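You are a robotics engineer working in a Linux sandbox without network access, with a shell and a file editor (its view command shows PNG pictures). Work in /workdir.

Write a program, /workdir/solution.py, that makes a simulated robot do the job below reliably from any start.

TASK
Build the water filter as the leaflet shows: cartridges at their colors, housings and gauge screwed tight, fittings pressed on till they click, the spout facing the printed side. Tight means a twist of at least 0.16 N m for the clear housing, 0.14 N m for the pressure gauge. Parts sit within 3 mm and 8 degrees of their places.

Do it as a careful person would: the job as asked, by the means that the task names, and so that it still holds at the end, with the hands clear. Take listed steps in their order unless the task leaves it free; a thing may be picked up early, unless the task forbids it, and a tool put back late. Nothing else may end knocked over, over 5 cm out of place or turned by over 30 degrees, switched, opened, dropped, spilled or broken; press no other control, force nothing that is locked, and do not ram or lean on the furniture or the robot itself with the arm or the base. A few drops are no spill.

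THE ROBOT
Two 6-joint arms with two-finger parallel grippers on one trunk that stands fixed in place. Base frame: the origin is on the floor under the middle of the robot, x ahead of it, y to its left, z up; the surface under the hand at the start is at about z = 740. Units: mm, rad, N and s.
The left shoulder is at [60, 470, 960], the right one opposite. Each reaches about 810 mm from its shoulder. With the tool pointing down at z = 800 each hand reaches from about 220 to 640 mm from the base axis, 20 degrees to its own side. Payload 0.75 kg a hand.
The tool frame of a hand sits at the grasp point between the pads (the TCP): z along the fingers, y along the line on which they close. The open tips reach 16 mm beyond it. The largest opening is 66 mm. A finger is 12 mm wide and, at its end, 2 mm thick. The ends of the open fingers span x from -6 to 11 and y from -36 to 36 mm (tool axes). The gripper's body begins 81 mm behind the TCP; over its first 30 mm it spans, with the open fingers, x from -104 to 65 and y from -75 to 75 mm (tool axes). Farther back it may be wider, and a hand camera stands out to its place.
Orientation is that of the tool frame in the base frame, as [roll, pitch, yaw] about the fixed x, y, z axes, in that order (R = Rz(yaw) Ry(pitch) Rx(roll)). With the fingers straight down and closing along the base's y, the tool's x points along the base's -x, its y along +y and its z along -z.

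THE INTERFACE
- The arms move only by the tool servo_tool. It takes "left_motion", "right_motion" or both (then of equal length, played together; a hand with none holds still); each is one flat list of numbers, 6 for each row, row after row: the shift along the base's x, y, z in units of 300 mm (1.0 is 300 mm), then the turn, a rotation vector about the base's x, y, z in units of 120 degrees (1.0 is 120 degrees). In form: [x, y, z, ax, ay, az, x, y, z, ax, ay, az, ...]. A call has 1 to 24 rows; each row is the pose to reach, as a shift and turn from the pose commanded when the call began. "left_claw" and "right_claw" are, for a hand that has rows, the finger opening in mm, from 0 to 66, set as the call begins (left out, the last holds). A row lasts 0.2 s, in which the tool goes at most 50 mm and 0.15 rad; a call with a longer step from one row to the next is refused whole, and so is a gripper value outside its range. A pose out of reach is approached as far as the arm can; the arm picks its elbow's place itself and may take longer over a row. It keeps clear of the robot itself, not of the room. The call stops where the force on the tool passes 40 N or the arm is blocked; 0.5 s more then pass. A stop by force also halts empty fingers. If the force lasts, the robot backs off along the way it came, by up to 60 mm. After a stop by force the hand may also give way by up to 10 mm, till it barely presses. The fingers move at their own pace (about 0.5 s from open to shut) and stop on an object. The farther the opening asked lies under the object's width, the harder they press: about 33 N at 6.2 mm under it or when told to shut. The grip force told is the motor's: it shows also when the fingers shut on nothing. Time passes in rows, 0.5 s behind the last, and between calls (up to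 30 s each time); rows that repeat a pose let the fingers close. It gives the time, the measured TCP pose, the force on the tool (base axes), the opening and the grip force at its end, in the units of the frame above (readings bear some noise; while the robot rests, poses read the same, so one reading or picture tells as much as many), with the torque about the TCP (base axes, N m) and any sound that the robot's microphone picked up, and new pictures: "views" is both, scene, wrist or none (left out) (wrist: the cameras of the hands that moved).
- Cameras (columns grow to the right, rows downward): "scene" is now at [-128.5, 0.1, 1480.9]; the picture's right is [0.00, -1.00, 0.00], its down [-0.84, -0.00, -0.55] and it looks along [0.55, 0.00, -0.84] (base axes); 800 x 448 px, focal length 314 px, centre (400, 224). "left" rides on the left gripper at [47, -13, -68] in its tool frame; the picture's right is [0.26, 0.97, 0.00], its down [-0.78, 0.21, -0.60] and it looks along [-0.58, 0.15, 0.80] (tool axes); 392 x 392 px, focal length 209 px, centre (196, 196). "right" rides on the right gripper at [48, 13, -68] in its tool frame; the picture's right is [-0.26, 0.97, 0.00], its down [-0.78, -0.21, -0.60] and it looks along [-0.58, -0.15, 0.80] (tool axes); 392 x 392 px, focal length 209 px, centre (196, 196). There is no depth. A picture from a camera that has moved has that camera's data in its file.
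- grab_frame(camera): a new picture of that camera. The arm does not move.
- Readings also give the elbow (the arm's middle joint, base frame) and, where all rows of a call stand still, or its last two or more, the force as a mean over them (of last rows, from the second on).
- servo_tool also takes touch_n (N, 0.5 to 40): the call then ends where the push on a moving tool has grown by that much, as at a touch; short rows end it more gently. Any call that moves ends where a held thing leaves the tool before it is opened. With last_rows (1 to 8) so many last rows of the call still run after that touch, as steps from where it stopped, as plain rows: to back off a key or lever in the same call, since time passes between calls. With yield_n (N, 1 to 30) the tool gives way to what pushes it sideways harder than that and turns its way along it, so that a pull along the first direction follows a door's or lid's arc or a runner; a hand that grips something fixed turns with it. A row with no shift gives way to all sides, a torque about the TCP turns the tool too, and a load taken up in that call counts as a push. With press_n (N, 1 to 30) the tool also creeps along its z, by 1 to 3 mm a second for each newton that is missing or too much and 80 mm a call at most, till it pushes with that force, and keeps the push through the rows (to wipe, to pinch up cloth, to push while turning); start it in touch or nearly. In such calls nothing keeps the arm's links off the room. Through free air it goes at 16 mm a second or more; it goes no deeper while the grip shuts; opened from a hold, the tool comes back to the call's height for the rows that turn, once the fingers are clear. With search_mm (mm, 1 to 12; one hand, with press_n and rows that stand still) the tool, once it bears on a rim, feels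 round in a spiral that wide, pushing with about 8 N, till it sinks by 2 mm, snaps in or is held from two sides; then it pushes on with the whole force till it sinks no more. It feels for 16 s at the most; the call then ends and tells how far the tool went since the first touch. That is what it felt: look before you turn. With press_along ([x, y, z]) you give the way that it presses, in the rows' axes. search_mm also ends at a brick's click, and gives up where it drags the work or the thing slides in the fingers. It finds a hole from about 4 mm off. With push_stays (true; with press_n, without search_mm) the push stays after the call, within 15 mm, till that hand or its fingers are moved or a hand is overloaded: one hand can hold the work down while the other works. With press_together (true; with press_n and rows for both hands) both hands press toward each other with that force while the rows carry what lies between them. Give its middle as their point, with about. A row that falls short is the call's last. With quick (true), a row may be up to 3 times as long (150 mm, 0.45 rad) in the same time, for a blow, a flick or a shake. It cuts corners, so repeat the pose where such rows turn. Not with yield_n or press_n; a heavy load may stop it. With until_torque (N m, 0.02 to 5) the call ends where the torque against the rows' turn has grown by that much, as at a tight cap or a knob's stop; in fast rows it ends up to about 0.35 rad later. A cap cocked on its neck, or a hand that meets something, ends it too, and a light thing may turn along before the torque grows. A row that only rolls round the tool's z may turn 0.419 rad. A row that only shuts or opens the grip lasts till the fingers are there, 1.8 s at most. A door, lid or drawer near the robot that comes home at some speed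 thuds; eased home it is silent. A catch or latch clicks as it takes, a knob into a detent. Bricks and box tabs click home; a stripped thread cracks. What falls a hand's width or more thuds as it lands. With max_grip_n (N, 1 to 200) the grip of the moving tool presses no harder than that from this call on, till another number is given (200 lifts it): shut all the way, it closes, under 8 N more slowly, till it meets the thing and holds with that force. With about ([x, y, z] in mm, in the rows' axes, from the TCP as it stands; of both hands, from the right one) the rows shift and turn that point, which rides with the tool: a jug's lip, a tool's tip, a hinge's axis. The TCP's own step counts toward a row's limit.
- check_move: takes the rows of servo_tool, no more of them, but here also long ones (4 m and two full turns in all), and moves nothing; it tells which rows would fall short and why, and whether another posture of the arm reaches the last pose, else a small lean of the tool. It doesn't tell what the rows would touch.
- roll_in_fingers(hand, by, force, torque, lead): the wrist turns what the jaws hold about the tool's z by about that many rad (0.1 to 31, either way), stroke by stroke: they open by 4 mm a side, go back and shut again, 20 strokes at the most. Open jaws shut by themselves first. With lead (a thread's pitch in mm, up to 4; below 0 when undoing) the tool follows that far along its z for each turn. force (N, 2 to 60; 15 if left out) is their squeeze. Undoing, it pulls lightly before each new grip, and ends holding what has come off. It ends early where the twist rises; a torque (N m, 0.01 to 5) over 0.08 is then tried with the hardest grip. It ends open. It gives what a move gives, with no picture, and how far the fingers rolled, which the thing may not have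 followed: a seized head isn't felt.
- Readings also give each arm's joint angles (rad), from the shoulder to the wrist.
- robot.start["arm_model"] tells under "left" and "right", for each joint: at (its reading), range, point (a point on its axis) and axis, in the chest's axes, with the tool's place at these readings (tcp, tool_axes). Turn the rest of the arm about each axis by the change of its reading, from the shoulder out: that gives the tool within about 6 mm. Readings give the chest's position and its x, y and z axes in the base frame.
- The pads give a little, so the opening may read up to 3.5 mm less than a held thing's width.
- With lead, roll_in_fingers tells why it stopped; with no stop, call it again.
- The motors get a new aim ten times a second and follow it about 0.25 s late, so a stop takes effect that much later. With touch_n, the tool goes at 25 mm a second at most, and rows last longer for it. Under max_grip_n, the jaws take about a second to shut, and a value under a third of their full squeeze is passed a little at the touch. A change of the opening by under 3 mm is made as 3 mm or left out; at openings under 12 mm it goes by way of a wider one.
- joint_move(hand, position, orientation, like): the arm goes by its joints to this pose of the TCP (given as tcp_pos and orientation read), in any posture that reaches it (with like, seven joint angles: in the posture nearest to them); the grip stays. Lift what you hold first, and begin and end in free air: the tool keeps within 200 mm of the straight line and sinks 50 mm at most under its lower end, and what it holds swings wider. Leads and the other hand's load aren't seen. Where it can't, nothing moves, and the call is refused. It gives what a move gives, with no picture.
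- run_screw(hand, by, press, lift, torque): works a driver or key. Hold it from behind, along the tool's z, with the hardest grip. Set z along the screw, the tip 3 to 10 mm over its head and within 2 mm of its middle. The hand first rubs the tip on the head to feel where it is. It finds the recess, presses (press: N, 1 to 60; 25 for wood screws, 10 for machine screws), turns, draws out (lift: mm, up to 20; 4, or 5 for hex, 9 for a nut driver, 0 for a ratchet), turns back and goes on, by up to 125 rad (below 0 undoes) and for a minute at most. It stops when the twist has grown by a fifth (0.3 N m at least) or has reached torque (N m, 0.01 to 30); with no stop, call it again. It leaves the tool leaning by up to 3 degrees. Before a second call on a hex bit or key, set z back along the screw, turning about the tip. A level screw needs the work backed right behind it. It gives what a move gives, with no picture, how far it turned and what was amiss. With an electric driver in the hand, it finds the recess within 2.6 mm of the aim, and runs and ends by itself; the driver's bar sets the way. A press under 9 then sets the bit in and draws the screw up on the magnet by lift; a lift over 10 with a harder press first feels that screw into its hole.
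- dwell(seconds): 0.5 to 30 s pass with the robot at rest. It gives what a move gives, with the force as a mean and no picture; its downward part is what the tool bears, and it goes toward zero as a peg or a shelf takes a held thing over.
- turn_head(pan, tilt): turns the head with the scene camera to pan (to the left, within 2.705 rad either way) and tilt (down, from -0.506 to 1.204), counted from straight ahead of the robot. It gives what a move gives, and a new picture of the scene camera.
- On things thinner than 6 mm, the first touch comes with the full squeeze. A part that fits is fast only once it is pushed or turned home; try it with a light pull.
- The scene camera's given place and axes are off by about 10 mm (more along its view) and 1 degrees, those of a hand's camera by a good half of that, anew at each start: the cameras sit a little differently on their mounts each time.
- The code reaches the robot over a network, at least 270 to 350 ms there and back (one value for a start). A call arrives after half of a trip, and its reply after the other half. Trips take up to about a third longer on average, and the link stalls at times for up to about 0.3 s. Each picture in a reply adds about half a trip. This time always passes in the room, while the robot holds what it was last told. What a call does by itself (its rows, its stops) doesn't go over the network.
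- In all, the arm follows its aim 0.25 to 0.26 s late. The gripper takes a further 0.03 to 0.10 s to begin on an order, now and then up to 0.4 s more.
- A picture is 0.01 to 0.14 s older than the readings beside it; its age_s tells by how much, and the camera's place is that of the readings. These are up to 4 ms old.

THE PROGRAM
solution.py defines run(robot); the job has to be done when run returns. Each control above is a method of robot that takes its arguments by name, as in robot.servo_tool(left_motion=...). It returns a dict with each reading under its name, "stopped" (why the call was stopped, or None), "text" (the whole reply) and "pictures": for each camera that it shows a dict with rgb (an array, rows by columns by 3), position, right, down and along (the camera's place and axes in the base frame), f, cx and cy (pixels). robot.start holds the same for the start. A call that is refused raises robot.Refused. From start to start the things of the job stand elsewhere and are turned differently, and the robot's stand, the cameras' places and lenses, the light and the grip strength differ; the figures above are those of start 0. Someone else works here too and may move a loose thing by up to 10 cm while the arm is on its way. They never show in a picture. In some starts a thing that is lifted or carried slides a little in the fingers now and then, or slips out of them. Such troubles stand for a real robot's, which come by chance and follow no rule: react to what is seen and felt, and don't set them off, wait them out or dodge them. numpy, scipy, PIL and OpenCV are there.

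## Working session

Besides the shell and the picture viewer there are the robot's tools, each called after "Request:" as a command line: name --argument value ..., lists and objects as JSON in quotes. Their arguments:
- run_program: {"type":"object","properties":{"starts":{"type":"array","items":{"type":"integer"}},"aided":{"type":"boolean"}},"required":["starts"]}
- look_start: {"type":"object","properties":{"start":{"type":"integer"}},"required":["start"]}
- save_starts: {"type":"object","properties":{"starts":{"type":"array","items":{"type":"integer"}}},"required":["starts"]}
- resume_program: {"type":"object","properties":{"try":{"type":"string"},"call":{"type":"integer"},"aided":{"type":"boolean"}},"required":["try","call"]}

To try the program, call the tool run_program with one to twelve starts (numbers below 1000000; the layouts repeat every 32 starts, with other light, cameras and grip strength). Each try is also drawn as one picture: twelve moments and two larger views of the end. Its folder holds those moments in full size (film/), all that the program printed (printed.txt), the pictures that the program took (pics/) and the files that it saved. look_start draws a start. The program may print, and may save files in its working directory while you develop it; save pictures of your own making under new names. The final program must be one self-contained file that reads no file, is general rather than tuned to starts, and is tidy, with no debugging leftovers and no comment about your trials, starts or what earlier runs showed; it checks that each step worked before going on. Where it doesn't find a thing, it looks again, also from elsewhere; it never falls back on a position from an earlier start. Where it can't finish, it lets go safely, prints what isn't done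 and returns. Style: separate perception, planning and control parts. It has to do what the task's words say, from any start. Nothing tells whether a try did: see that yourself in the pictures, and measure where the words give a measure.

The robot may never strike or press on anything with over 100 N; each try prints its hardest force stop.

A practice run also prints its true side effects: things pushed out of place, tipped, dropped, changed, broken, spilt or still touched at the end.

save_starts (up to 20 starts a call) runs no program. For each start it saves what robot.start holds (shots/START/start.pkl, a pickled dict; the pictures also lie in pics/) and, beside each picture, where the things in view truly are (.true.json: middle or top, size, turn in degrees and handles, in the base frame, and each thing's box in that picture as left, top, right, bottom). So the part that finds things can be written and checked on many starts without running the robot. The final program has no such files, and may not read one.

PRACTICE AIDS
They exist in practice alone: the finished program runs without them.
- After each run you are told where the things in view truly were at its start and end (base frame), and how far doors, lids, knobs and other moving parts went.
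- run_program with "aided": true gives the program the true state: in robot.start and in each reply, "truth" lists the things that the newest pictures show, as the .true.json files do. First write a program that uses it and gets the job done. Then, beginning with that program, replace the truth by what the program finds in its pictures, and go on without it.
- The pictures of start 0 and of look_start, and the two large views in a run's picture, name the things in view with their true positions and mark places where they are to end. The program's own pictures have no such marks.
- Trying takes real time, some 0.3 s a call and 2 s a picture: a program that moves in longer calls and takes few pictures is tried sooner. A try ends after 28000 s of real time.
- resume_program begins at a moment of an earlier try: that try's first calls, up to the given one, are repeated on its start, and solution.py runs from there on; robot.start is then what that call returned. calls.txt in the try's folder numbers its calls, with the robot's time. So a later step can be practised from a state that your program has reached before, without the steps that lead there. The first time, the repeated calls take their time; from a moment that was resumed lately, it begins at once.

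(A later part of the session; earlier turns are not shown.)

```bash
cd /workdir && cat src/32_planner.py
```

```text
@dataclass
class Move:
    """One pick and place. `turn` picks one of the part's poses that are alike; `rest` is None if it goes on the base."""
    hand: str
    grasp: Grasp
    turn: np.ndarray
    target: np.ndarray
    rest: int
    cost: float


class Planner:
    """Chooses hands, grasps, resting spots and ways."""
    REGRASP_COST = 2.5

    def __init__(self, world):
        self.world, self.calibration = world, world.calibration

    def relief(self, *without):
        return Relief(self.world.pieces(without))

    def pose_costs(self, hand, T, opening, relief, rise=25.0, lean_weight=1.0):
        """The cost of working with the tool at each pose, which is entered from `rise` above."""
        flat = T.reshape(-1, 4, 4)
        costs = np.where(lean(flat) < 95 * DEG, lean_weight * (lean(flat) / 0.8) ** 2 + (flat[:, 2, 1] / 0.4) ** 2, np.inf)
        for height in (0, rise):
            alive = np.flatnonzero(np.isfinite(costs))
            costs[alive] += posture_cost(self.calibration.joints(hand, raised(flat[alive], height))) / 2
        alive = np.flatnonzero(np.isfinite(costs))
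        costs[alive] += np.array([np.inf, 1.2, 0.5, 0])[relief.room(flat[alive], opening)]
        return costs.reshape(T.shape[:-2])

    def grasp_costs(self, kind, poses, relief, **options):
        """Costs for part poses of any shape, with two more axes: hand and grasp."""
        return np.stack([np.stack([self.pose_costs(hand, poses @ grasp.tool, grasp.opening, relief, **options)
                                   for grasp in grasps_of(kind)], -1) for hand in HANDS], -2)

    def free_spots(self, kind, rest, relief, keep_off):
        """Spots on the table with room for a part at any turn, and the cost of their crowding."""
        size = length(carry(kind.rests[rest], kind.vertices)[:, :2]).max()
        grid = np.array([(x, y, TABLE_Z + 1) for x in range(250, 680, 15) for y in range(-600, 601, 15)], float)
        gaps = cv2.distanceTransform((relief.heights == 0).astype(np.uint8), cv2.DIST_L2, 5) * relief.CELL
        gaps = gaps[tuple(relief.cells(grid).T)] - size
        good = self.world.lies_on_table(grid, size + 30) & (gaps > 22)
        if keep_off is not None:
            good &= base_gaps(keep_off, grid).min(0) > size + 25
        spots = []
        for k in sorted(np.flatnonzero(good), key=lambda k: -gaps[k]):
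            if all(length(grid[k] - grid[other]) > 0.25 * abs(grid[k, 1]) + 35 for other in spots):
                spots.append(k)
        return on_table(*grid[spots, :2].T), (1 - gaps[spots] / 70).clip(0)

    def resting_costs(self, kind, rest, relief, keep_off):
        """Poses to put a part down in (spot, turn, alike) and the costs of holding it there."""
        spots, crowding = self.free_spots(kind, rest, relief, keep_off)
        turns = rot_z(np.linspace(0, 2 * np.pi, 1 if rest == 0 and kind.round else 18, endpoint=False))
        states = kind.alike(spots[:, None] @ turns @ kind.rests[rest], 24 if rest == 0 else 2)
        return states, self.grasp_costs(kind, states, relief) + crowding.reshape(-1, 1, 1, 1, 1)

    def transfer(self, thing, place, postures, keep_off=None):
        """The first move of the cheapest way to get a part to its place, by way of the table where that is better.

        With `keep_off` (poses of the base) the part is to be put down out of their way instead.
        """
        kind, grasps, relief = thing.kind, grasps_of(thing.kind), self.relief(thing)
        turns = kind.alike(np.eye(4))
        picks = self.grasp_costs(kind, thing.pose @ turns, relief)
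        if np.isinf(picks).all():
            return None
        for h, hand in enumerate(HANDS):
            q = self.calibration.joints(hand, thing.pose @ turns[:, None] @ np.array([grasp.tool for grasp in grasps]))
            picks[:, h] += 0.05 * np.nan_to_num(np.abs(q - postures[hand])[..., 3:].sum(-1))
        clearing = keep_off is not None
        seats = kind.alike((keep_off[-1] if clearing else self.world.base.pose) @ place.mount(place.release))
        inserts = self.grasp_costs(kind, seats, Relief([]) if clearing else relief, lean_weight=4.0,
                                   rise=place.entry - place.release + 20)
        inserts[..., [not grasp.final for grasp in grasps]] = np.inf
        options, onward, tables = [] if clearing else [(inserts, seats, None)], inserts.min(0), []
        for rest in range(len(kind.rests)):
            if options and min((picks.min(0) + ends.min(0)).min() for ends, _, _ in options) < (9 if rest else self.REGRASP_COST):
                break
            tables.append(self.resting_costs(kind, rest, relief, keep_off))
            for table_rest, (states, costs) in [*enumerate(tables)] * 2:
                if len(states):
                    worth = (costs + onward).min((2, 3, 4), keepdims=True).clip(0, 30 if clearing else np.inf)
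                    puts = (costs + worth + self.REGRASP_COST).reshape(-1, *onward.shape)
                    options.append((puts, states.reshape(-1, 4, 4), table_rest))
                    onward = np.minimum(onward, puts.min(0))
        best = None
        for ends, targets, rest in options:
            totals = picks.min(0) + ends.min(0)
            h, g = np.unravel_index(totals.argmin(), totals.shape)
            if totals[h, g] < (np.inf if best is None else best.cost):
                best = Move(HANDS[h], grasps[g], turns[picks[:, h, g].argmin()], targets[ends[:, h, g].argmin()], rest,
                            totals[h, g])
        return best

    def best_pose(self, poses, opening, relief, hands=HANDS, **options):
        """The hand and the tool pose that suit best, or None."""
        costs = np.array([self.pose_costs(hand, poses, opening, relief, **options) for hand in hands])
        h, k = np.unravel_index(costs.argmin(), costs.shape)
        return (hands[h], poses[k]) if np.isfinite(costs[h, k]) else None

    def screwing(self, head, opening, relief):
        """The hand, and the range of its last joint, to turn a part whose head is at this point (tool straight down)."""
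        best = (0, None)
        for hand in HANDS:
            q = np.tile(self.calibration.joints(hand, pose(*head) @ rot_y(np.pi)), (31, 1))
            q[:, 5] = np.linspace(-150, 150, 31) * DEG
            if np.isfinite(posture_cost(q[15])):
                free = relief.room(self.calibration.tool(hand, q), opening) > 0
                edges = np.flatnonzero(np.diff(np.r_[0, free, 0])).reshape(-1, 2)
                for first, end in edges[np.diff(edges)[:, 0] > 6]:
                    best = max(best, (end - first + 10 / (1 + posture_cost(q[15])), (hand, q[first, 5], q[end - 1, 5])),
                               key=lambda item: item[0])
        return best[1]

    # ---- ways

    def lifted(self, hand, q, height, radius):
        """Postures from q straight up by `height`, drawn in where the arm would get too stretched, then to `radius`."""
        T, shoulder = self.calibration.tool(hand, q), self.calibration.shoulder(hand)[:3, 3]
        wrist = T[:3, 3] - HAND_LENGTH * T[:3, 2] - shoulder
        rises = np.r_[np.arange(12, min(height, 40), 12), np.arange(45, height, 30), height]
        radii = np.minimum(length(wrist[:2]), np.sqrt(max(597, length(wrist)) ** 2 - (wrist[2] + rises) ** 2))
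        rises, radii = np.r_[rises, height], np.r_[radii, min(radii[-1], radius)]
        shifts = np.outer(radii / length(wrist[:2]) - 1, wrist[:2])
        return np.vstack([q, self.calibration.joints(hand, pose(*shifts.T, rises) @ T)])

    def route(self, hand, start, goal, relief, opening, load=None):
        """Postures that lead from start to goal over all things; `load` are points of a held part (tool frame)."""
        points = np.vstack([finger_points(round(opening)), BODY_POINTS] + ([] if load is None else [load]))
        lowest = [carry(self.calibration.tool(hand, q), points)[:, 2].min() for q in (start, goal)]
        far = length(forward(start)[:2, 3] - forward(goal)[:2, 3]) > 150
        heights = np.roll(np.arange(30, 280, 30), -3 * far)
        for margin, radius, cruise in product((25, 12), (600, 430, 300), TABLE_Z + heights):
            up, down = (self.lifted(hand, q, max(cruise - z, 0), radius) for q, z in zip((start, goal), lowest))
            across = np.linspace(up[-1], down[-1], 30)
            if not ((across > JOINT_LOW) & (across < JOINT_HIGH)).all() or np.vstack([up, down])[:, 4].min() < 0.25:
                continue
            ends = np.vstack([np.linspace(way[-2], way[-1], 8) for way in (up, down)])
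            if (relief.clear(carry(self.calibration.tool(hand, across), points), margin, margin).all()
                    and relief.clear(carry(self.calibration.tool(hand, ends), points), margin / 2).all()):
                way = np.vstack([up, up[-1:], down[-1:], down[::-1]])
                return way[np.r_[True, length(np.diff(way, axis=0)) > 1e-4]][1:]
        return None

    def lookout(self, hand, work, thing, relief):
        """A posture near the working pose from which the hand's camera sees the thing well."""
        best, mount = (0.0, None), self.calibration.mount(hand)
        points = carry(thing.pose, thing.kind.skin)
        for back, rise in product((55, 90, 130), (0, 25, 50, 90)):
            T = raised(backed(work, back), rise)
            q = self.calibration.joints(hand, T)
            seen = carry(inverse(T @ mount), points)
            above = carry(T, finger_points(MAX_OPENING))[:, 2].min() > points[:, 2].max() + 12
            if above and np.isfinite(posture_cost(q)) and relief.room(T[None], MAX_OPENING)[0] > 1:
                score = np.mean((np.abs(seen[:, :2]) < 0.85 * seen[:, 2:]).all(1)) + 1 - (back + rise) / 600
                best = max(best, (score, q), key=lambda item: item[0])
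        return best[1]

    def viewpoints(self, hand, point, relief, distances=(260, 420), count=1200):
        """Safe postures, high over the table, from which the hand's camera looks at a point."""
        dice, mount = np.random.default_rng(1), self.calibration.mount(hand)
        offset = point - SHOULDER[hand][:3, 3]
        T = (rot_z(np.arctan2(offset[1], offset[0]) + dice.uniform(-1, 1, count))
             @ rot_y(np.pi - dice.uniform(0, 0.9, count)) @ rot_z(dice.uniform(-2.8, 2.8, count)))
        sight = carry(T @ mount, (0, 0.22, 1)) - (T @ mount)[:, :3, 3]
        T = pose(*(point - sight * dice.uniform(*distances, (count, 1)) - (T @ mount)[:, :3, 3]).T) @ T
        q = self.calibration.joints(hand, T)
        points = carry(T, np.vstack([finger_points(MAX_OPENING), BODY_POINTS])[::3])
        return q[(posture_cost(q) < 1.5) & (sight[:, 2] < -0.65) & relief.clear(points, 40, 165)]

    def calibration_postures(self, hand, relief, count):
        """Views of the base that together tell most about the arm's errors."""
        candidates = self.viewpoints(hand, carry(self.calibration.base, (0, 0, PLATE_TOP)), relief)[:120]
        weights = [self.calibration.sensitivity(lambda: self.calibration.camera(hand, q)) / np.repeat((0.5, 0.003), 3)[:, None]
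                   for q in candidates]
        covariance, chosen = np.diag(Calibration.PRIOR ** 2), []
        for _ in range(min(count, len(candidates))):
            k = np.argmax([np.linalg.det(np.eye(6) + A @ covariance @ A.T) for A in weights])
            A = weights[k]
            covariance = covariance - covariance @ A.T @ np.linalg.solve(np.eye(6) + A @ covariance @ A.T, A @ covariance)
            chosen.append(candidates[k])
        return sorted(chosen, key=lambda q: q[5])

    # ---- where the base should stand

    def base_costs(self, bases, places):
        """How hard the open steps would be with the base at each of these poses."""
        total = np.zeros(len(bases))
        for place in places:
            at = carry(bases, (*place.xy, 0))
            sources = [thing.pose[:2, 3] for thing in self.world.loose(place.kind)]
            upright = {HOUSING: 520, SPOUT: 535}.get(place.kind, 545)
            limit = upright + {HOUSING: 42, GAUGE: 25, SPOUT: 90}.get(place.kind, 130)
            costs = []
            for hand in HANDS:
                shoulder = SHOULDER[hand][:2, 3]
                reach = length(at[:, :2] - shoulder)
                relay = np.mean([np.clip((length(source - shoulder) - 580) / 60, 0, 2.5) for source in sources] or [0])
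                costs.append(((reach - upright + 15).clip(0) / 60) ** 2 + relay * (1 if len(place.kind.rests) == 1 else 0.4)
                             + (reach > limit) * (15 + (reach - limit) / 10))
            total += np.min(costs, 0) + ((290 - at[:, 0]).clip(0) / 20) ** 2
            total += ((110 - np.abs(carry(inverse(self.world.leaflet.pose), at)[:, 0])).clip(0) / 40) ** 2
        return total

    def base_shift(self, places):
        """A better place to drag the base to: (poses on the way, parts that are in the way), best first."""
        base, shifts = self.calibration.base, np.arange(-260, 261, 20.0)
        steps = np.array(list(product(shifts, shifts, np.arange(-90, 91, 10) * DEG)))
        pivot = carry(base, (*POSTS[1], 0))

        def dragged(step):
            return pose(*pivot) @ pose(step[..., 0], step[..., 1]) @ rot_z(step[..., 2]) @ pose(*-pivot) @ base

        gains = self.base_costs(base[None], places) - self.base_costs(dragged(steps), places) - (
            2.5 + length(steps[:, :2]) / 100 + 1.5 * np.abs(steps[:, 2]))
        corners = carry(dragged(steps), [(x, y, 0) for x in (-150, 150) for y in (-68, 68)])
        gains[~(self.world.lies_on_table(corners, 12) & (corners[..., 0] > 215)).all(1)] = 0
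        things = self.world.loose() + [self.world.leaflet]
        skins = [carry(thing.pose, thing.kind.skin) for thing in things]
        skins = [skin[skin[:, 2] < skin[:, 2].min() + 80][:, :3] for skin in skins]
        skins = [skin[np.unique(np.round(skin[:, :2] / 10), axis=0, return_index=True)[1]] for skin in skins]
        firsts = np.cumsum([0] + [len(skin) for skin in skins[:-1]])
        points = np.vstack(skins)
        needed = np.minimum(base_gaps(base[None], points)[0] - 3, 18)
        ranked = []
        for k in np.argsort(-gains)[:2500]:
            if gains[k] <= max([0] + sorted(item[0] for item in ranked)[-30:-29]):
                break
            way = dragged(steps[k] * np.linspace(0, 1, 9)[:, None])
            hit = np.add.reduceat((base_gaps(way, points) < needed).any(0), firsts) > 0
            blockers = [thing for thing, flag in zip(things, hit) if flag]
            if not hit[-1] and gains[k] > 3 * len(blockers):
                ranked.append((gains[k] - 3 * len(blockers), way, blockers))
        return [item[1:] for item in sorted(ranked, key=lambda item: -item[0])[:30]]

    def base_grasp(self, way, without=()):
        """The hand and grasp to drag the base along these poses, or None."""
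        grasps = grasps_of(BASE)
        tools = np.array([grasp.tool for grasp in grasps])
        off_centre = np.abs(carry(tools, PAD)[:, 0]) > 40
        here, around = self.relief(*without), self.relief(self.world.base, *without)
        costs = np.array([self.pose_costs(hand, way[0] @ tools, MAX_OPENING, here) + 6 * off_centre for hand in HANDS])
        for h, hand in enumerate(HANDS):
            alive = np.flatnonzero(np.isfinite(costs[h]))
            poses = way[::2, None] @ tools[alive]
            costs[h, alive] += self.pose_costs(hand, poses, MAX_OPENING, around).mean(0)
            costs[h, alive[(np.abs(np.diff(self.calibration.joints(hand, poses), axis=0)) > 1).any((0, 2))]] = np.inf
        h, g = np.unravel_index(costs.argmin(), costs.shape)
        return (HANDS[h], grasps[g]) if np.isfinite(costs[h, g]) else None


def base_gaps(bases, points):
    """Distances of points from the base plate, for each of its poses."""
    beyond = np.abs(carry(inverse(bases), points)[..., :2]) - (150, 68)
    return length(beyond.clip(0)) + beyond.max(-1).clip(None, 0)
```

```bash
cd /workdir && cat src/40_control.py
```

```text
# ========================================================================================= control

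class Mishap(Exception):
    """A step did not go as it should."""


class Link:
    """The connection to the robot, its newest reading, and the clicks heard so far."""

    def __init__(self, robot):
        self.robot, self.reading, self.clicks = robot, robot.start, 0

    def call(self, control, **arguments):
        try:
            self.reading = getattr(self.robot, control)(**arguments)
        except self.robot.Refused as refusal:
            raise Mishap(f'{control} was refused: {refusal}')
        self.clicks += any(word in str(self.reading.get('heard', '')) for word in ('snap', 'click'))
        return self.reading

    def overview(self):
        return self.call('turn_head', pan=0.0, tilt=0.87)


STIFFNESS = np.array([43, 265, 227, 10.4, 37.1, 10.4])
EVERY_JOINT = np.ones(6)


class Arm:
    """One soft arm. A joint moves only once its command is beyond the edge of a band of friction around it.

    Poses are true tool poses; `point` is the point of the tool frame that has to be exact.
    """

    def __init__(self, link, hand, calibration):
        self.link, self.hand, self.calibration = link, hand, calibration
        self.bias, self.drag = np.zeros((2, 6)), 5.0
        self.resync()

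    def read(self, name):
        return self.link.reading[f'{self.hand}_{name}']

    @property
    def q(self):
        return joint_reading(self.link.reading, self.hand)

    @property
    def tool(self):
        return self.calibration.tool(self.hand, self.q)

    @property
    def width(self):
        return self.read('gripper_width')

    def posture(self, T):
        q = self.calibration.joints(self.hand, T)
        if not ((q > JOINT_LOW) & (q < JOINT_HIGH)).all():
            raise Mishap('a pose is out of reach')
        return q

    def error(self, T, point):
        tool = self.tool
        return np.r_[carry(T, point) - carry(tool, point), rotation_vector(T @ inverse(tool))]

    def edge(self, q, direction):
        """How far the commands lead the joints when these just slide in the given directions (0: rest mid-band)."""
        weight = gravity_torques(q)
        middle = weight * (0, -0.16, -0.09, -0.56, -0.3, 0) + (0, -0.17, 0, 0, 0, 0)
        half = np.array([0.16, 0.5 + 0.08 * abs(weight[1]), 0.44, 0.15, 0.22, 0.21])
        return (middle + direction * half) * DEG + self.bias[0] * (1 - direction) / 2 + self.bias[1] * (1 + direction) / 2

    def bearing(self):
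        """The upward force on the tool, from the torque of the shoulder, less that joint's friction on the way down."""
        axes, origins, frames = joint_axes(self.q)
        return -axes[1] @ np.cross(origins[3], self.read('ft_force')) / length(frames[-1][:2, 3]) - self.drag

    # ---- commands

    def resync(self):
        """Makes the robot's commanded pose a known one, at which the arm rests."""
        self.command = self.q + self.edge(self.q, 0 * EVERY_JOINT)
        T = SHOULDER[self.hand] @ forward(self.command)
        self.link.call('joint_move', hand=self.hand, position=T[:3, 3].tolist(),
                       orientation=Rotation.from_matrix(T[:3, :3]).as_euler('xyz').tolist(),
                       like=np.insert(self.command * JOINT_SIGN[self.hand], 2, 0).tolist())

    @staticmethod
    def subdivide(commands):
        """The rows that lead through the commands without a step that is too long."""
        rows = []
        for start, end in zip(commands, commands[1:]):
            most_turn, count = (0.4 if np.allclose(start[:5], end[:5], 0, 1e-9) else 0.14), 1
            while True:
                poses = forward(np.linspace(start, end, count + 1))
                steps = np.array([between(A, B) for A, B in zip(poses, poses[1:])])
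                excess = max(length(steps[:, :3]).max() / 45, length(steps[:, 3:]).max() / most_turn,
                             np.abs(end - start).max() / count / 0.4)
                if excess <= 1:
                    break
                count = int(count * excess) + 1
            rows += list(np.linspace(start, end, count + 1)[1:])
        return rows

    def send(self, commands, claw=None, **options):
        """Plays joint commands. False if a torque limit ended them."""
        rows = self.subdivide([self.command, *commands])
        if claw is not None:
            options[self.hand + '_claw'] = float(claw)
        while rows:
            count, start = len(rows) if len(rows) <= 24 else 18, forward(self.command)
            motion = [np.r_[(T - start)[:3, 3] / 300, rotation_vector(T @ inverse(start)) / (120 * DEG)]
                      for T in forward(rows[:count])]
            reading = self.link.call('servo_tool', **{self.hand + '_motion': np.ravel(motion).tolist()}, **options)
            self.command, rows = rows[count - 1], rows[count:]
            if reading['stopped'] and 'torque' in reading['stopped']:
                self.command = self.q
                return False
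            if reading['stopped'] or 'out of reach' in reading['text']:
                self.resync()
                raise Mishap(reading['stopped'] or 'a pose is out of reach')
        return True

    def follow(self, postures, **options):
        """Goes through free air by way of these postures, and learns about friction from where it ends."""
        start = self.q
        steps = np.diff([start, *postures], axis=0)
        commands = [q + self.edge(q, (step / max(0.04 * np.abs(step).max(), 0.02 * DEG)).clip(-1, 1))
                    for q, step in zip(postures, steps)]
        self.send(commands + commands[-1:], **options)
        last, direction = steps[-1], np.sign(steps[-1])
        miss = (self.command - self.q - self.edge(self.q, direction)).clip(-0.5 * DEG, 0.5 * DEG)
        for joint in np.flatnonzero(np.abs(last) > max(0.15 * DEG, 0.04 * np.abs(last).max())):
            self.bias[int(last[joint] > 0), joint] += 0.15 * miss[joint]
        if last[1] > 0.2 * DEG and self.q[1] - start[1] > DEG:
            self.drag += 0.3 * self.bearing()

    def line(self, T, step=12.0, **options):
        start = self.tool
        change = between(start, T)
        count = int(max(length(change[:3]) / step, length(change[3:]) / 0.12)) + 1
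        self.follow([self.posture(blend(start, T, share)) for share in np.linspace(0, 1, count + 1)[1:]], **options)

    def rise(self, height, **options):
        self.line(raised(self.tool, height), **options)

    def relax(self):
        self.send([self.q + self.edge(self.q, 0 * EVERY_JOINT)])

    def photograph(self):
        self.send([self.command], views='wrist')
        return self.link.reading

    def grip(self, force):
        self.send([self.command] * (4 if force > 100 else 8 if force > 8 else 14), claw=0, max_grip_n=force)

    def open(self, opening):
        self.send([self.command] * 3, claw=opening, max_grip_n=200)

    def roll(self, angle, pace, **options):
        count = int(abs(angle) / pace) + 1
        return self.send(self.command + np.outer(np.linspace(0, angle, count + 1)[1:], np.eye(6)[5]), **options)

    def strain(self, q, force, point):
        """The command at which the tool, standing at q, presses with the force."""
        lead = jacobian(q, point)[:3].T @ force / 1000 / STIFFNESS
        return q + self.edge(q, (lead / (0.3 * DEG)).clip(-1, 1)) + lead

    def twisting(self):
        """The torque (N m) with which the wrist's last joint pulls beyond its friction."""
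        return STIFFNESS[5] * (self.command - self.q - self.edge(self.q, EVERY_JOINT))[5]

    # ---- fine motion

    def correction(self, J, wanted, reluctance, joints):
        """The joint motion that gives the wanted one, preferring joints that are about to slide, and the lead it needs."""
        q, count = self.q, len(joints)
        lead = self.command - q
        slack = np.r_[(self.edge(q, EVERY_JOINT) - lead)[joints], (lead - self.edge(q, -EVERY_JOINT))[joints]].clip(0)
        penalty = np.diag(1 / np.tile(reluctance, 2) / DEG + slack / (0.37 * DEG) ** 2)
        both = nnls(np.vstack([np.hstack([J, -J]), penalty]), np.r_[wanted, np.zeros(2 * count)], maxiter=500)[0]
        motion = both[:count] - both[count:]
        lead = np.where(motion > 0, slack[:count], -slack[count:]) * np.where(np.abs(motion) > 0.3 * DEG, 1, 0.7)
        return np.where(np.abs(motion) > 0.02 * DEG, 0.8 * motion + lead, 0)

    def nudge(self, T, point):
        weights = 1 / np.array([0.3, 0.3, 0.7, 0.5 * DEG, 0.5 * DEG, 0.7 * DEG])
        self.send([self.command + self.correction(jacobian(self.q, point) * weights[:, None], self.error(T, point) * weights,
                                                  np.full(6, 1.5), np.arange(6))])

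    def settle(self, T, point, tolerance=0.7, tries=8):
        for _ in range(tries):
            if length(self.error(T, point) / (1, 1, 2, 1.7 * DEG, 1.7 * DEG, 2.5 * DEG)) < tolerance:
                break
            self.nudge(T, point)

    def glide(self, T, point, step=3.0, limit=4.0):
        """Creeps straight down to T until it meets something; gives the height that is left."""
        left = -self.error(T, point)[2]
        for _ in range(12 + int(left)):
            if left < 0.6:
                break
            self.nudge(raised(T, max(0, left - step)), point)
            before, left = left, -self.error(T, point)[2]
            if before - left < 0.3 * min(step, before) and self.bearing() > limit:
                break
        return left

    def line_up(self, T, point):
        """Sets all joints but the shoulder so that the shoulder alone will bring the tool down to T."""
        weights, others = 1 / np.array([0.2, 0.2, 0.6 * DEG, 0.6 * DEG, DEG]), np.array([0, 2, 3, 4, 5])
        for _ in range(14):
            q = self.q
            resting = (q + self.edge(q, 0 * EVERY_JOINT))[2]
            for _ in range(3):
                q[1] += (carry(T, point) - carry(self.calibration.tool(self.hand, q), point))[2] / jacobian(q, point)[2, 1]
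            tool, J, command = self.calibration.tool(self.hand, q), jacobian(q, point), self.command.copy()
            error = np.r_[(carry(T, point) - carry(tool, point))[:2], rotation_vector(T @ inverse(tool))]
            if length(error[:2]) > 0.4 or length(error[2:4]) > 1.2 * DEG:
                J = np.delete(J - np.outer(J[:, 1], J[2] / J[2, 1]), 2, 0)[:, others]
                command[others] += self.correction(J * weights[:, None], error * weights, (0.7, 0.4, 1.5, 1.5, 1.5), others)
            elif abs(command[2] - resting) < 0.15 * DEG:
                break
            if command[2] == self.command[2]:
                command[2] = resting
            self.send([command])

    def sink(self, T, point, step=2.0, limit=4.0):
        """Lowers the tool by the shoulder alone to the height of T, until it meets something; gives the height left."""
        left = -self.error(T, point)[2]
        for _ in range(30):
            if left < 0.5:
                break
            q, command = self.q, self.command.copy()
            command[1] = max(command[1], (q + self.edge(q, EVERY_JOINT))[1] - 0.1 * DEG)
            command[1] -= min(left, step) / jacobian(q, point)[2, 1]
            self.send([command])
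            before, left = left, -self.error(T, point)[2]
            if before - left < 0.3 * min(step, before) and self.bearing() > limit:
                break
        return left

    def enter(self, T, point, depth):
        """Passes exactly through T and goes on down by `depth`; gives the depth that is left."""
        self.line(raised(T, 5), 5)
        self.line_up(T, point)
        return self.sink(raised(T, -depth), point)

    def haul(self, poses):
        """Pulls something heavy along the tool poses, leading the commands by as much as it takes."""
        lead = np.zeros(6)
        for T in [*poses, poses[-1], poses[-1]]:
            q = self.posture(T)
            self.send(np.linspace(self.command, q + self.edge(q, ((q - self.q) / (0.3 * DEG)).clip(-1, 1)) + lead, 4)[1:])
            lead = (lead + 0.5 * (q - self.q)).clip(-HAUL_TORQUES / STIFFNESS, HAUL_TORQUES / STIFFNESS)
        self.relax()


HAUL_TORQUES = np.array([6, 2, 2, 1.5, 2, 1])
```

```bash
cd /workdir && cat src/50_job.py
```

```text
# ============================================================================================= job

PARKED = {hand: solve_arm(rot_z(side * 50 * DEG) @ pose(280, 0, 130) @ rot_y(np.pi)) for hand, side in zip(HANDS, (1, -1))}
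HOVER = 40.0
SCREW_TORQUE = 0.32
SCREW_GRIPS = {GAUGE: (PLATE_TOP + 37, 52.0), HOUSING: (PLATE_TOP + 125, MAX_OPENING)}


@dataclass
class Load:
    """A part in a hand, with its pose in the tool frame."""
    arm: Arm
    thing: Thing
    grasp: Grasp
    held: np.ndarray

    @property
    def pose(self):
        return self.arm.tool @ self.held

    @property
    def mouth(self):
        return self.held[:3, 3]

    def tool_for(self, part_pose):
        return part_pose @ inverse(self.held)

    def is_held(self):
        return -0.25 * self.grasp.width - 2 < self.arm.width - self.grasp.width < 4 and self.arm.width > 2.5


class Job:
    """Surveys the table, brings the base within reach and works through the leaflet, checking each step."""

    def __init__(self, robot):
        self.link = Link(robot)
        self.world = World(robot.start)
        self.planner = Planner(self.world)
        self.arms = {hand: Arm(self.link, hand, self.world.calibration) for hand in HANDS}
        self.places = leaflet_steps()

    def run(self):
        try:
            self.persist(self.survey, 3)
            self.persist(self.position_base, 8)
            for place in self.places:
                self.persist(lambda: self.advance(place), 14)
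        except Mishap as mishap:
            print('Giving up:', mishap)
        self.recover()
        left = [str(place) for place in self.places if not place.done]
        print('Not done: ' + ', '.join(left) if left else 'The filter is built.')

    def persist(self, step, tries):
        """Repeats a step until it tells that its aim is reached."""
        for _ in range(tries):
            try:
                if step():
                    return
            except Mishap as mishap:
                print('Trying again:', mishap)
                self.recover()
        raise Mishap('too many tries')

    def recover(self):
        """Lets go, draws both hands back and parks them."""
        for arm in self.arms.values():
            try:
                if not self.is_parked(arm):
                    arm.relax()
                    arm.open(min(arm.width + 12, MAX_OPENING))
                    arm.line(backed(arm.tool, 30))
            except Mishap as mishap:
                print('Could not draw back:', mishap)
            try:
                self.park(arm)
            except Mishap as mishap:
                print('Could not park:', mishap)

    # ---- getting about and looking

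    def travel(self, arm, goal, opening=None, load=None):
        """Moves over everything to a posture, empty (setting the opening) or with a load."""
        if load is None:
            way = self.planner.route(arm.hand, arm.q, goal, self.planner.relief(), opening)
        else:
            way = self.planner.route(arm.hand, arm.q, goal, self.planner.relief(load.thing), arm.width,
                                     carry(load.held, load.thing.kind.skin))
        if way is None:
            raise Mishap('there is no free way')
        arm.follow(way, claw=opening)

    @staticmethod
    def is_parked(arm):
        return np.abs(arm.q - PARKED[arm.hand]).max() < 0.1

    def park(self, arm):
        if not self.is_parked(arm):
            self.travel(arm, PARKED[arm.hand], MAX_OPENING)

    def use(self, hand):
        """The arm of this hand, once the other is out of its way."""
        self.park(self.arms[HANDS[hand == HANDS[0]]])
        return self.arms[hand]

    def look(self, arm):
        return self.world.view(arm.photograph(), arm.hand)

    def look_at_base(self, arm):
        view = self.look(arm)
        if not self.world.find_base(view):
            raise Mishap('the base is not where it was')
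        return view

    def overview(self):
        for arm in self.arms.values():
            self.park(arm)
        view = self.world.view(self.link.overview(), 'scene')
        self.world.find_base(view)
        self.world.review(view)

    def survey(self):
        """Finds furniture, base and parts, and calibrates both arms by looking at the base."""
        world = self.world
        for arm in self.arms.values():
            self.park(arm)
        overview = self.link.overview()
        world.find_furniture(world.view(overview, 'scene'))
        if not world.find_base(world.view(overview, 'scene')):
            raise Mishap('the base is not in sight')
        world.review(world.view(overview, 'scene'))
        readings = {hand: [] for hand in HANDS}
        for hand in HANDS:
            for q in self.planner.calibration_postures(hand, self.planner.relief(), 6):
                self.travel(self.use(hand), q, MAX_OPENING)
                readings[hand].append(self.arms[hand].photograph())
        if min(world.calibrate(overview, readings).values()) < 4:
            raise Mishap('too few good views of the base')
        for thing in world.loose():
            thing.pose = None
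        world.find_furniture(world.view(overview, 'scene'))
        world.review(world.view(overview, 'scene'))
        for hand in HANDS:
            for reading in readings[hand]:
                world.inspect(world.view(reading, hand))
        self.sweep(lambda: not world.missing())
        return True

    def sweep(self, wanted):
        """Looks over the table with the hands' cameras until a wanted part has turned up."""
        for hand, side in zip(HANDS, (1, -1)):
            for x, y in ((640, 380), (640, 110), (340, 110), (340, 380)):
                point = np.array([x, side * y, TABLE_Z])
                postures = self.planner.viewpoints(hand, point, self.planner.relief())
                if wanted() or not len(postures):
                    continue
                steepest = self.world.calibration.camera(hand, postures)[:, 2, 2].argmin()
                self.travel(self.use(hand), postures[steepest], MAX_OPENING)
                view = self.look(self.arms[hand])
                self.world.inspect(view)
                self.world.discover(view, point[:2], 260)

    # ---- picking and putting

    def plan(self, things, place, keep_off=None):
        """The part that is easiest to move, and its move."""
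        postures = {hand: arm.q for hand, arm in self.arms.items()}
        moves = [(thing, self.planner.transfer(thing, place, postures, keep_off)) for thing in things]
        return min([item for item in moves if item[1] is not None], key=lambda item: item[1].cost, default=(None, None))

    def scout(self, thing, move):
        """Looks at a part from nearby."""
        world = self.world
        lookout = self.planner.lookout(move.hand, thing.pose @ move.turn @ move.grasp.tool, thing, self.planner.relief())
        if lookout is None:
            return
        self.travel(self.use(move.hand), lookout, MAX_OPENING)
        view = self.look(self.arms[move.hand])
        if not (world.refine(view, thing, thing.doubt) or world.refine(view, thing, 60)):
            if thing.doubt >= UNCONFIRMED:
                world.refuted.append((thing.kind, thing.spot[:2, 3]))
            thing.pose = None
            raise Mishap(f'the {thing.kind.name} is not where it was')
        world.inspect(view)

    def close_on(self, arm, T, grasp):
        """Goes in from hovering and grips."""
        arm.settle(raised(backed(T, HOVER), 4), PAD, 1.0, 4)
        arm.line(raised(T, 4), 6)
        if arm.glide(T, PAD) > 2.5:
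            raise Mishap('the fingers met something')
        arm.settle(T, PAD, 0.9, 3)
        arm.grip(grasp.force)

    def pick(self, thing, move):
        arm, grasp, before = self.use(move.hand), move.grasp, thing.pose
        self.travel(arm, arm.posture(raised(backed(before @ move.turn @ grasp.tool, HOVER), 4)), grasp.opening)
        if not self.world.refine(self.look(arm), thing, 5) or (np.abs(between(before, thing.pose)) > np.repeat((12, 0.25), 3)).any():
            thing.doubt = UNCONFIRMED
            raise Mishap(f'the {thing.kind.name} is not where it was')
        T = thing.pose @ move.turn @ grasp.tool
        self.close_on(arm, T, grasp)
        off = between(arm.tool @ pose(*PAD), T @ pose(*PAD)) * (1, 0, 1, 0, 1, not thing.kind.round)
        load = Load(arm, thing, grasp, pose(*PAD) @ twist(off) @ pose(*-PAD) @ inverse(grasp.tool))
        if not load.is_held():
            thing.doubt = UNCONFIRMED
            raise Mishap(f'the fingers missed the {thing.kind.name}')
        return load

    def check_load(self, load, view):
        """Measures how the part sits in the fingers now."""
        load.thing.pose = load.pose
        for looseness, tries in ((1, 1), (3, 8)):
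            covariance = spread((1.5, 0.3, 2), (0.7, 3, 2)) * looseness ** 2
            fit = self.world.measure(view, load.thing, covariance_at(pose(*-PAD) @ load.held, covariance),
                                     tries=tries, reaches=(14, 8, 5, 3, 2.5))
            if fit is not None:
                load.thing.pose, load.held = fit.pose, inverse(load.arm.tool) @ fit.pose
                return

    def put_down(self, load, target, rest):
        arm, thing = load.arm, load.thing
        self.travel(arm, arm.posture(raised(load.tool_for(target), 20)), load=load)
        self.check_load(load, self.look(arm))
        T = load.tool_for(target)
        arm.line(raised(T, 6), 5)
        arm.settle(raised(T, 6), PAD, 1.2, 4)
        arm.glide(raised(T, -2), PAD, 2.5, 3)
        spot = load.pose @ inverse(thing.kind.rests[rest])
        thing.pose, thing.rest, thing.doubt = on_table(*spot[:2, 3], heading(spot)) @ thing.kind.rests[rest], rest, 5.0
        self.let_go(arm, load.grasp.opening)

    @staticmethod
    def let_go(arm, opening):
        arm.relax()
        arm.open(opening)
        arm.line(backed(arm.tool, HOVER), 8)

    def shift(self, things, place, keep_off=None):
        """Moves one of the parts one step toward its place."""
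        thing, move = self.plan(things, place, keep_off)
        if move is not None:
            self.scout(thing, move)
            thing, move = self.plan([thing], place, keep_off)
        if move is None:
            raise Mishap(f'no hand can take the {place.kind.name}')
        origin, rest = thing.pose @ move.turn, thing.rest
        load = self.pick(thing, move)
        try:
            if move.rest is None:
                self.insert(load, place, inverse(self.world.base.pose @ place.mount(place.release)) @ move.target)
            else:
                self.put_down(load, move.target, move.rest)
        except Mishap:
            if load.is_held():
                self.put_down(load, origin, rest)
            elif thing.mount is None:
                thing.pose = None
            raise

    # ---- the base

    def position_base(self):
        """Drags the base to where the hands can work on it; tells whether it stands well."""
        self.overview()
        for way, blockers in self.planner.base_shift(self.places):
            found = self.planner.base_grasp(way, blockers)
            if found is not None:
                for thing in blockers:
                    self.shift([thing], self.place_of(thing), way)
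                self.drag(way, *found)
                return False
        return True

    def place_of(self, thing):
        return next(place for place in self.places if place.kind is thing.kind and place.part is None)

    def drag(self, way, hand, grasp):
        world, arm = self.world, self.use(hand)
        self.travel(arm, arm.posture(raised(backed(world.base.pose @ grasp.tool, HOVER), 4)), MAX_OPENING)
        self.look_at_base(arm)
        if length(between(way[0], world.base.pose)[:2]) > 10:
            raise Mishap('the base is not where it was')
        self.close_on(arm, world.base.pose @ grasp.tool, grasp)
        held = inverse(arm.tool) @ world.base.pose
        if abs(arm.width - grasp.width) > 5:
            raise Mishap('the fingers missed the base')
        try:
            arm.haul([blend(A, B, share) @ inverse(held) for A, B in zip(way, way[1:]) for share in (0.5, 1)])
        finally:
            world.move_base(8, 5, arm.tool @ held)
        self.let_go(arm, MAX_OPENING)

    # ---- building

    def advance(self, place):
        """Does the next thing that the place needs; tells whether it is done."""
        if place.part is None:
            self.overview()
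            self.sweep(lambda: self.world.loose(place.kind))
            if not self.world.loose(place.kind):
                self.world.refuted.clear()
                raise Mishap(f'no {place.kind.name} is in sight')
            self.shift(self.world.loose(place.kind), place)
        elif place.fixing == 'press':
            self.press_with_fingertips(place)
        elif place.fixing == 'screw':
            self.screw(place)
        return place.done

    def opening_of(self, place, view=None):
        """The pose of a part that just meets its place; a cartridge that it goes over is measured first."""
        T = self.world.base.pose @ place.mount(place.entry)
        if place.kind in (CAP, HOUSING):
            under = next(other.part for other in self.places if other.xy == place.xy and other.kind in CARTRIDGES)
            if view is not None and place.kind is CAP:
                self.check_mounted(under, view, spread((0.3, 0.3, 0.3), (1, 1, 0.01)))
            T[:2, 3] = carry(under.pose, (0, 0, under.kind.height))[:2]
        return T

    def check_mounted(self, thing, view, covariance):
        fit = self.world.measure(view, thing, covariance, tries=4)
        if fit is not None:
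            thing.pose, thing.mount = fit.pose, inverse(self.world.base.pose) @ fit.pose
        return fit is not None

    def insert(self, load, place, turn):
        """Brings the part onto its port or post and lets go of it."""
        arm, thing, world = load.arm, load.thing, self.world
        self.travel(arm, arm.posture(raised(load.tool_for(self.opening_of(place) @ turn), 15)), load=load)
        for offset in ((0, 0), (0, 0), (1.5, 0), (-1.5, 0), (0, 1.5), (0, -1.5)):
            thing.pose = load.pose
            view = self.look_at_base(arm)
            self.check_load(load, view)
            T = pose(*offset) @ load.tool_for(self.opening_of(place, view) @ turn)
            if length(arm.error(T, load.mouth)[:2]) > 12:
                self.travel(arm, arm.posture(raised(T, 15)), load=load)
                continue
            arm.line(raised(T, 12), 5)
            arm.settle(raised(T, 12), load.mouth, 1.5, 3)
            if arm.enter(T, load.mouth, 4) < 1.5:
                T = load.tool_for(world.base.pose @ place.mount(place.release) @ turn)
                if place.kind is CAP or arm.glide(T, load.mouth, 5 if place.kind is HOUSING else 3) < 3.5:
                    break
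            arm.line(raised(arm.tool, max(0, place.entry + TABLE_Z + 15 - load.pose[2, 3])), 6)
        else:
            raise Mishap(f'the {place} does not go on')
        if not load.is_held():
            raise Mishap(f'the {place.kind.name} slipped away')
        clicked = place.fixing == 'press' and self.press(arm, load.mouth, 24)
        place.part, thing.mount = thing, place.mount(PLATE_TOP if clicked else place.lodge)
        world.move_base(0, 0)
        self.let_go(arm, load.grasp.opening)
        self.verify(arm, place)
        place.done = clicked or not place.fixing

    def verify(self, arm, place):
        """Makes sure by sight that the part sits on its place."""
        thing, expected = place.part, place.part.mount
        view = self.look_at_base(arm)
        seen = self.check_mounted(thing, view, spread((0.6, 0.6, 2), (3, 3, 0.01 if thing.kind.round else 5)))
        error = between(expected, thing.mount)
        if not seen or length(error[:3]) > 2.5 or length(error[3:]) > 6 * DEG:
            raise Mishap(f'the {place} does not sit well')

    def press(self, arm, point, most):
        """Pushes down ever harder until it clicks."""
        clicks, height = self.link.clicks, arm.tool[2, 3]
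        for force in np.arange(6, most + 1, 3):
            arm.send([arm.strain(arm.q, (0, 0, -force), point)] * 2)
            if self.link.clicks > clicks or arm.tool[2, 3] < height - 7:
                break
        return self.link.clicks > clicks

    def press_with_fingertips(self, place):
        thing = place.part
        top = pose(*carry(thing.pose, (0, 0, thing.kind.height)))
        poses = top @ rot_z(np.arange(0, 360, 15)[:, None] * DEG) @ rot_y(np.pi - np.arange(0, 41, 10) * DEG) @ pose(*-FINGERTIP)
        found = self.planner.best_pose(poses.reshape(-1, 4, 4), 0, self.planner.relief(thing), lean_weight=3.0)
        if found is None:
            raise Mishap(f'no hand reaches the {place}')
        arm, T = self.use(found[0]), found[1]
        self.travel(arm, arm.posture(raised(T, 25)), 0)
        relative = inverse(self.world.base.pose) @ T
        self.look_at_base(arm)
        arm.enter(self.world.base.pose @ relative, FINGERTIP, 6)
        if not self.press(arm, FINGERTIP, 39):
            raise Mishap(f'the {place} does not click')
        thing.mount[2, 3] = PLATE_TOP
        arm.relax()
        arm.rise(HOVER)
        self.verify(arm, place)
        place.done = True

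    def screw(self, place):
        """Turns the part on, stroke by stroke, until it is tight."""
        world, thing = self.world, place.part
        height, opening = SCREW_GRIPS[thing.kind]
        found = self.planner.screwing(carry(world.base.pose, (*place.xy, height)), opening, self.planner.relief(thing))
        if found is None:
            raise Mishap(f'no hand can turn the {place}')
        arm, first, last = self.use(found[0]), *found[1:]

        def stance(z, roll):
            return np.r_[arm.posture(pose(*carry(world.base.pose, (*place.xy, z))) @ rot_y(np.pi))[:5], roll]

        def bear_down(force):
            arm.send([arm.strain(stance(arm.tool[2, 3] - TABLE_Z, arm.q[5]), (0, 0, -force), TCP)])

        self.travel(arm, stance(height + HOVER, first), opening)
        self.look_at_base(arm)
        T = world.calibration.tool(arm.hand, stance(height, first))
        arm.settle(raised(T, HOVER), TCP, 1.0, 4)
        arm.line(T, 6)
        for _ in range(int(5.5 * 2 * np.pi / (last - first)) + 2):
            arm.settle(T, TCP)
            arm.grip(20)
            if abs(arm.width - 2 * thing.kind.radius) > 5:
                raise Mishap(f'the fingers missed the {place}')
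            while arm.q[5] < last - 0.1:
                bear_down(3)
                if not arm.roll(min(60 * DEG, last - arm.q[5]), 0.15, until_torque=0.15):
                    bear_down(8)
                    if self.tighten(arm):
                        thing.mount[2, 3] = PLATE_TOP
                        arm.open(opening)
                        arm.line(raised(T @ rot_z(arm.q[5] - first), HOVER), 8)
                        self.verify(arm, place)
                        place.done = True
                        return
            arm.relax()
            arm.open(opening)
            arm.roll(first - arm.command[5], 0.39)
        raise Mishap(f'the {place} does not get tight')

    @staticmethod
    def tighten(arm):
        """Raises the twist well over what counts as tight; False if the part just turns on."""
        start = arm.q[5]
        arm.grip(200)
        while arm.twisting() < SCREW_TORQUE and arm.q[5] < min(start + 20 * DEG, JOINT_HIGH[5] - 4 * DEG):
            arm.roll((SCREW_TORQUE - arm.twisting()) / STIFFNESS[5] + 0.4 * DEG, 0.02)
        return arm.twisting() > 0.75 * SCREW_TORQUE


def run(robot):
    Job(robot).run()
```

```bash
cd /workdir && cat ed.py dv.py t10.py t9.py sp.py; sed -n 1,30p t5.py; ls runs | tail -5; ls v | head -50
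```

```text
def sub(f,a,b,n=1):
    f='/workdir/src/'+f; s=open(f).read(); assert s.count(a)>=1,(f,a); open(f,'w').write(s.replace(a,b,n))
def span(f,a,b,new):
    f='/workdir/src/'+f; s=open(f).read(); i=s.index(a); j=s.index(b,i) if b else len(s); open(f,'w').write(s[:i]+new+s[j:])
import os,pickle,glob,time,sys
os.system('python3 /workdir/build.py')
from wf import *
np.set_printoptions(precision=2,suppress=True,linewidth=170)
def data(s): return pickle.load(open(glob.glob(f'/workdir/runs/02[34]_start{s}/log.pkl')[0],'rb'))
def campose(p): return frame(np.array([p['right'],p['down'],p['along']]).T,p['position'])
def tr(L,name): return [t for t in L[2]['o']['truth'] if t['name']==name]
def draw(view,items,z=2,rot=False,txt=''):
    "items: (solids,T,others)"
    im=cv2.resize(view.image[:,:,::-1].clip(0,255).astype(np.uint8),None,fx=z,fy=z,interpolation=cv2.INTER_CUBIC)
    for solids,T,oth in items:
        P,px,n,st=view.outline(solids,T,oth)
        if not len(P): continue
        d,c=view.edge_offsets(px,n,st,2.5)
        for p,g in zip(px,(abs(d)<1)&(c>.2)): cv2.circle(im,tuple(int(round(v)) for v in (p+.5)*z-.5),1 if z>1.4 else 0,(0,255,0) if g else (0,0,255),-1)
    if rot: im=im[::-1,::-1].copy()
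    cv2.putText(im,txt,(4,14),0,.45,(0,255,255)); return im
def sheet(ims,cols,out='/workdir/v/a.png'):
    ims=list(ims)
    while len(ims)%cols: ims.append(np.zeros_like(ims[0]))
    cv2.imwrite(out,np.vstack([np.hstack(ims[i:i+cols]) for i in range(0,len(ims),cols)]))
def getcal(s):
    cal=Calibration.__new__(Calibration); cal.state,cal.covariance,cal.mounts=pickle.load(open('/workdir/cals.pkl','rb'))[s]; return cal
def sview(cal,L):
    p=L[2]['o']['pictures']['scene']; v=View(p,cal.scene_camera(p))
    v.wood=np.median(v.colours[v.mask([(box((350,700),(-450,450),(739,740),'wood'),np.eye(4))])],0); return v
def restore(st):
    W=World.__new__(World); c=W.calibration=Calibration.__new__(Calibration); c.state,c.covariance,c.mounts=st['cal']
    W.table=Thing(TABLE,st['table']); W.leaflet=Thing(LEAFLET,st['leaflet']); W.base=Thing(BASE,st['base']); W.refuted=[]; W.wood=st['wood']
    W.parts=[Thing(k,*p) for k,p in zip(PARTS,st['parts'])]; return W
def rundir(r): return glob.glob('/workdir/runs/%s'%(r if '_' in str(r) else '%03d_*'%int(r)))[0]
def pic(r,n):
    o,st=pickle.load(open(rundir(r)+'/p%03d.pkl'%n,'rb')); W=restore(st); return W,W.view(o,list(o['pictures'])[0]),o
def snap(r,n):
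    st,pl,a=pickle.load(open(rundir(r)+'/s%d.pkl'%n,'rb')); W=restore(st); P=leaflet_steps()
    for p,(i,d) in zip(P,pl): p.part,p.done=None if i is None else W.parts[i],d
    return W,P
def park(h): return PARKED[h]
from dv import *
W,pl=snap(26,1354); P=Planner(W); print(W.leaflet.pose[:2,3],heading(W.leaflet.pose)/DEG)
import wf
for th in W.loose(HOUSING):
    print(th.pose[:3,3],th.pose[:3,2],th.rest)
    for name,rel in(('all',P.relief(th)),('noleaf',P.relief(th,W.leaflet)),('none',Relief([]))):
        c=P.grasp_costs(HOUSING,HOUSING.alike(th.pose),rel); G=grasps_of(HOUSING)
        print(name,[(h,round(carry(G[g].tool,PAD)[2]),round(lean(G[g].tool)/DEG),round(c[:,h,g].min(),1)) for h,g in np.argwhere(np.isfinite(c.min(0)))][:12])
    m=P.transfer(th,pl[14],PARKED); print(m and (m.cost,m.rest))
from t5 import *
def park(h):
    return solve_arm(rot_z((50 if h=='left' else -50)*DEG)@pose(280,0,130)@rot_y(np.pi))
def fill(W,s):
    L=data(s)
    for th in W.parts:
        if th.pose is None:
            T=[t for l in L[2:] for t in l['o']['truth'] if t['name']==NAMES.get(th.kind.name,th.kind.name)]
            for t in T:
                if all(o.pose is None or length(o.spot[:2,3]-t['centre'][:2])>25 for o in W.parts):
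                    th.rest=len(th.kind.rests)-1; th.pose=on_table(*t['centre'][:2],t['yaw']*DEG)@th.kind.rests[th.rest]; break
def do(W,P,th,pl,post,keep=None):
    out=[]
    for n in range(5):
        t=time.time(); m=P.transfer(th,pl,post,keep); t=time.time()-t
        if m is None: out.append('NONE'); return out,False
        rel=P.relief(th); a=W.calibration.joints(m.hand,m.source@m.grasp.tool); b=W.calibration.joints(m.hand,m.target@m.grasp.tool)
        t1=time.time(); lk=P.lookout(m.hand,m.source@m.grasp.tool,th,P.relief())
        r1=P.route(m.hand,post[m.hand],a if lk is None else lk,P.relief(),66); r2=P.route(m.hand,a,b,rel,m.grasp.width,carry(inverse(m.grasp.tool),th.kind.skin)); t1=time.time()-t1
        out.append('%s c%.1f lean%d>%d r%s %s%s%s(%.1f+%.1fs)'%(m.hand[0],m.cost,lean(m.source@m.grasp.tool)/DEG,lean(m.target@m.grasp.tool)/DEG,m.rest,'' if lk is not None else 'NOLOOK ','' if r1 is not None else 'NOR1 ','' if r2 is not None else 'NOR2 ',t,t1))
        th.pose=m.target
        if m.final: th.pose=m.target@pose(z=pl.seat-pl.release); pl.part=th; pl.done=True; return out,True
        th.rest=m.rest
        if keep is not None: return out,True
    return out,False
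def sim(s):
    W=world(s); fill(W,s); P=Planner(W); places=leaflet_steps(); post={h:park(h) for h in HANDS}
    b=W.calibration.base; print('start',s,'base',b[:2,3],round(heading(b)/DEG),'cost',P.base_costs(b[None],places))
    for k in range(3):
        t=time.time(); opts=P.base_shift(places); t=time.time()-t; ok=False
        for way,bl in opts:
            g=P.base_grasp(way,bl)
            if g is None: continue
            print('  drag',g[0],way[-1][:2,3],round(heading(way[-1])/DEG),'cost',P.base_costs(way[-1:],places),[x.kind.name for x in bl],'%.1fs'%t)
            for th in bl: print('     ',th.kind.name,do(W,P,th,[p for p in places if p.kind is th.kind][0],post,way))
            W.calibration.loosen_base(0,0,way[-1]); ok=True; break
        if not ok: break
    for pl in places:
        C=[t for t in W.parts if t.kind is pl.kind and t.pose is not None and not any(p.part is t for p in places)]
        if not C: print('  missing',pl.kind.name); continue
        o,ok=do(W,P,C[0],pl,post)
        if V or not ok or any('NO' in x for x in o) or len(o)>1: print('  ',pl.kind.name.ljust(17),' | '.join(o),flush=True)
if __name__=='__main__':
    V=sys.argv[1]=='v'
    for s in sys.argv[2:]: sim(int(s))
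# show pictures: sp.py run cols zoom n...
from dv import *
r=sys.argv[1]; z=float(sys.argv[3]); ims=[]
for n in sys.argv[4:]:
    W,v,o=pic(r,int(n.rstrip('o'))); ims.append(draw(v,[(t.kind.solids,t.pose,W.pieces([t])+v.screens) for t in W.parts+[W.base] if t.pose is not None and n[-1]=='o'],z,rot=v.size[0]<500,txt=n))
sheet(ims,int(sys.argv[2]))
from dv import *
NAMES={'blue cap':'blue centering cap'}
def world(s):
    st=pickle.load(open(f'shots/{s}/start.pkl','rb')); W=World(st); W.calibration=getcal(s); d=pickle.load(open(f'v/w{s}.pkl','rb'))
    W.table.pose=d['table']; W.leaflet.pose=d['leaflet']
    for t,(T,r) in zip(W.parts,d['parts']): t.pose,t.rest,t.doubt=T,r,UNCONFIRMED
    return W
def samples(v,W,things,out,key):
    pcs=[(s,v.local(T)) for s,T in W.pieces()+v.screens+W.table.pieces]; rng=np.random.default_rng(0)
    for th in things:
        ys,xs=np.nonzero(v.mask(th.pieces)); 
        if not len(ys): continue
        i=rng.choice(len(ys),150); px=np.c_[xs[i],ys[i]].astype(float); e=1.5 if key=='hand' else .8
        H=np.array([v.first_hits(pcs,px+d) for d in((0,0),(e,0),(-e,0),(0,e),(0,-e))]); nm=np.array([s.material for s,_ in pcs]+['none'])
        for k in range(len(px)):
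            if (nm[H[:,k]]==nm[H[0,k]]).all() and H[0,k]>=0 and pcs[H[0,k]][0] in th.kind.solids: out.setdefault((key,nm[H[0,k]],th.kind.name),[]).append(v.colours[ys[i[k]],xs[i[k]]]-v.wood)
if __name__=='__main__':
  out={}; rec=[]
  for s in map(int,sys.argv[2:]):
    W=world(s); L=data(s); t0=time.time(); woods=[]
    for l in L[3:]:
        v=W.view(l['o'],l['h']); ok=[]; woods.append(v.wood)
        for th in W.parts:
            if th.pose is None or length(v.camera[:3,3]-th.pose[:3,3])>420 or W.exposure(v,th)<.7: continue
            old=th.pose; f=W.refine(v,th,max(th.doubt,4)); d=length(v.camera[:3,3]-th.pose[:3,3])
            rec.append((s,L.index(l) if 0 else [id(x) for x in L].index(id(l)),th.kind.name,d,None if f is None else f.share,th.pose,th.rest,W.parts.index(th)))
            if f is not None and f.share>.6: ok.append(th)
        samples(v,W,ok+[W.table,W.base],out,'hand')
    v=W.view(L[2]['o'],'scene'); ok=[]
    for th in W.parts:
024_start8
024_start9
025_start0
025_start8
026_start0
a.png
b.png
cola.pkl
colb.pkl
o1.txt
o2.txt
t0.png
t1.png
t2.png
t3.png
t4.png
t5.png
w0.pkl
w1.pkl
w10.pkl
w11.pkl
w12.pkl
w13.pkl
w2.pkl
w3.pkl
w4.pkl
w5.pkl
w6.pkl
w7.pkl
w8.pkl
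w9.pkl
```

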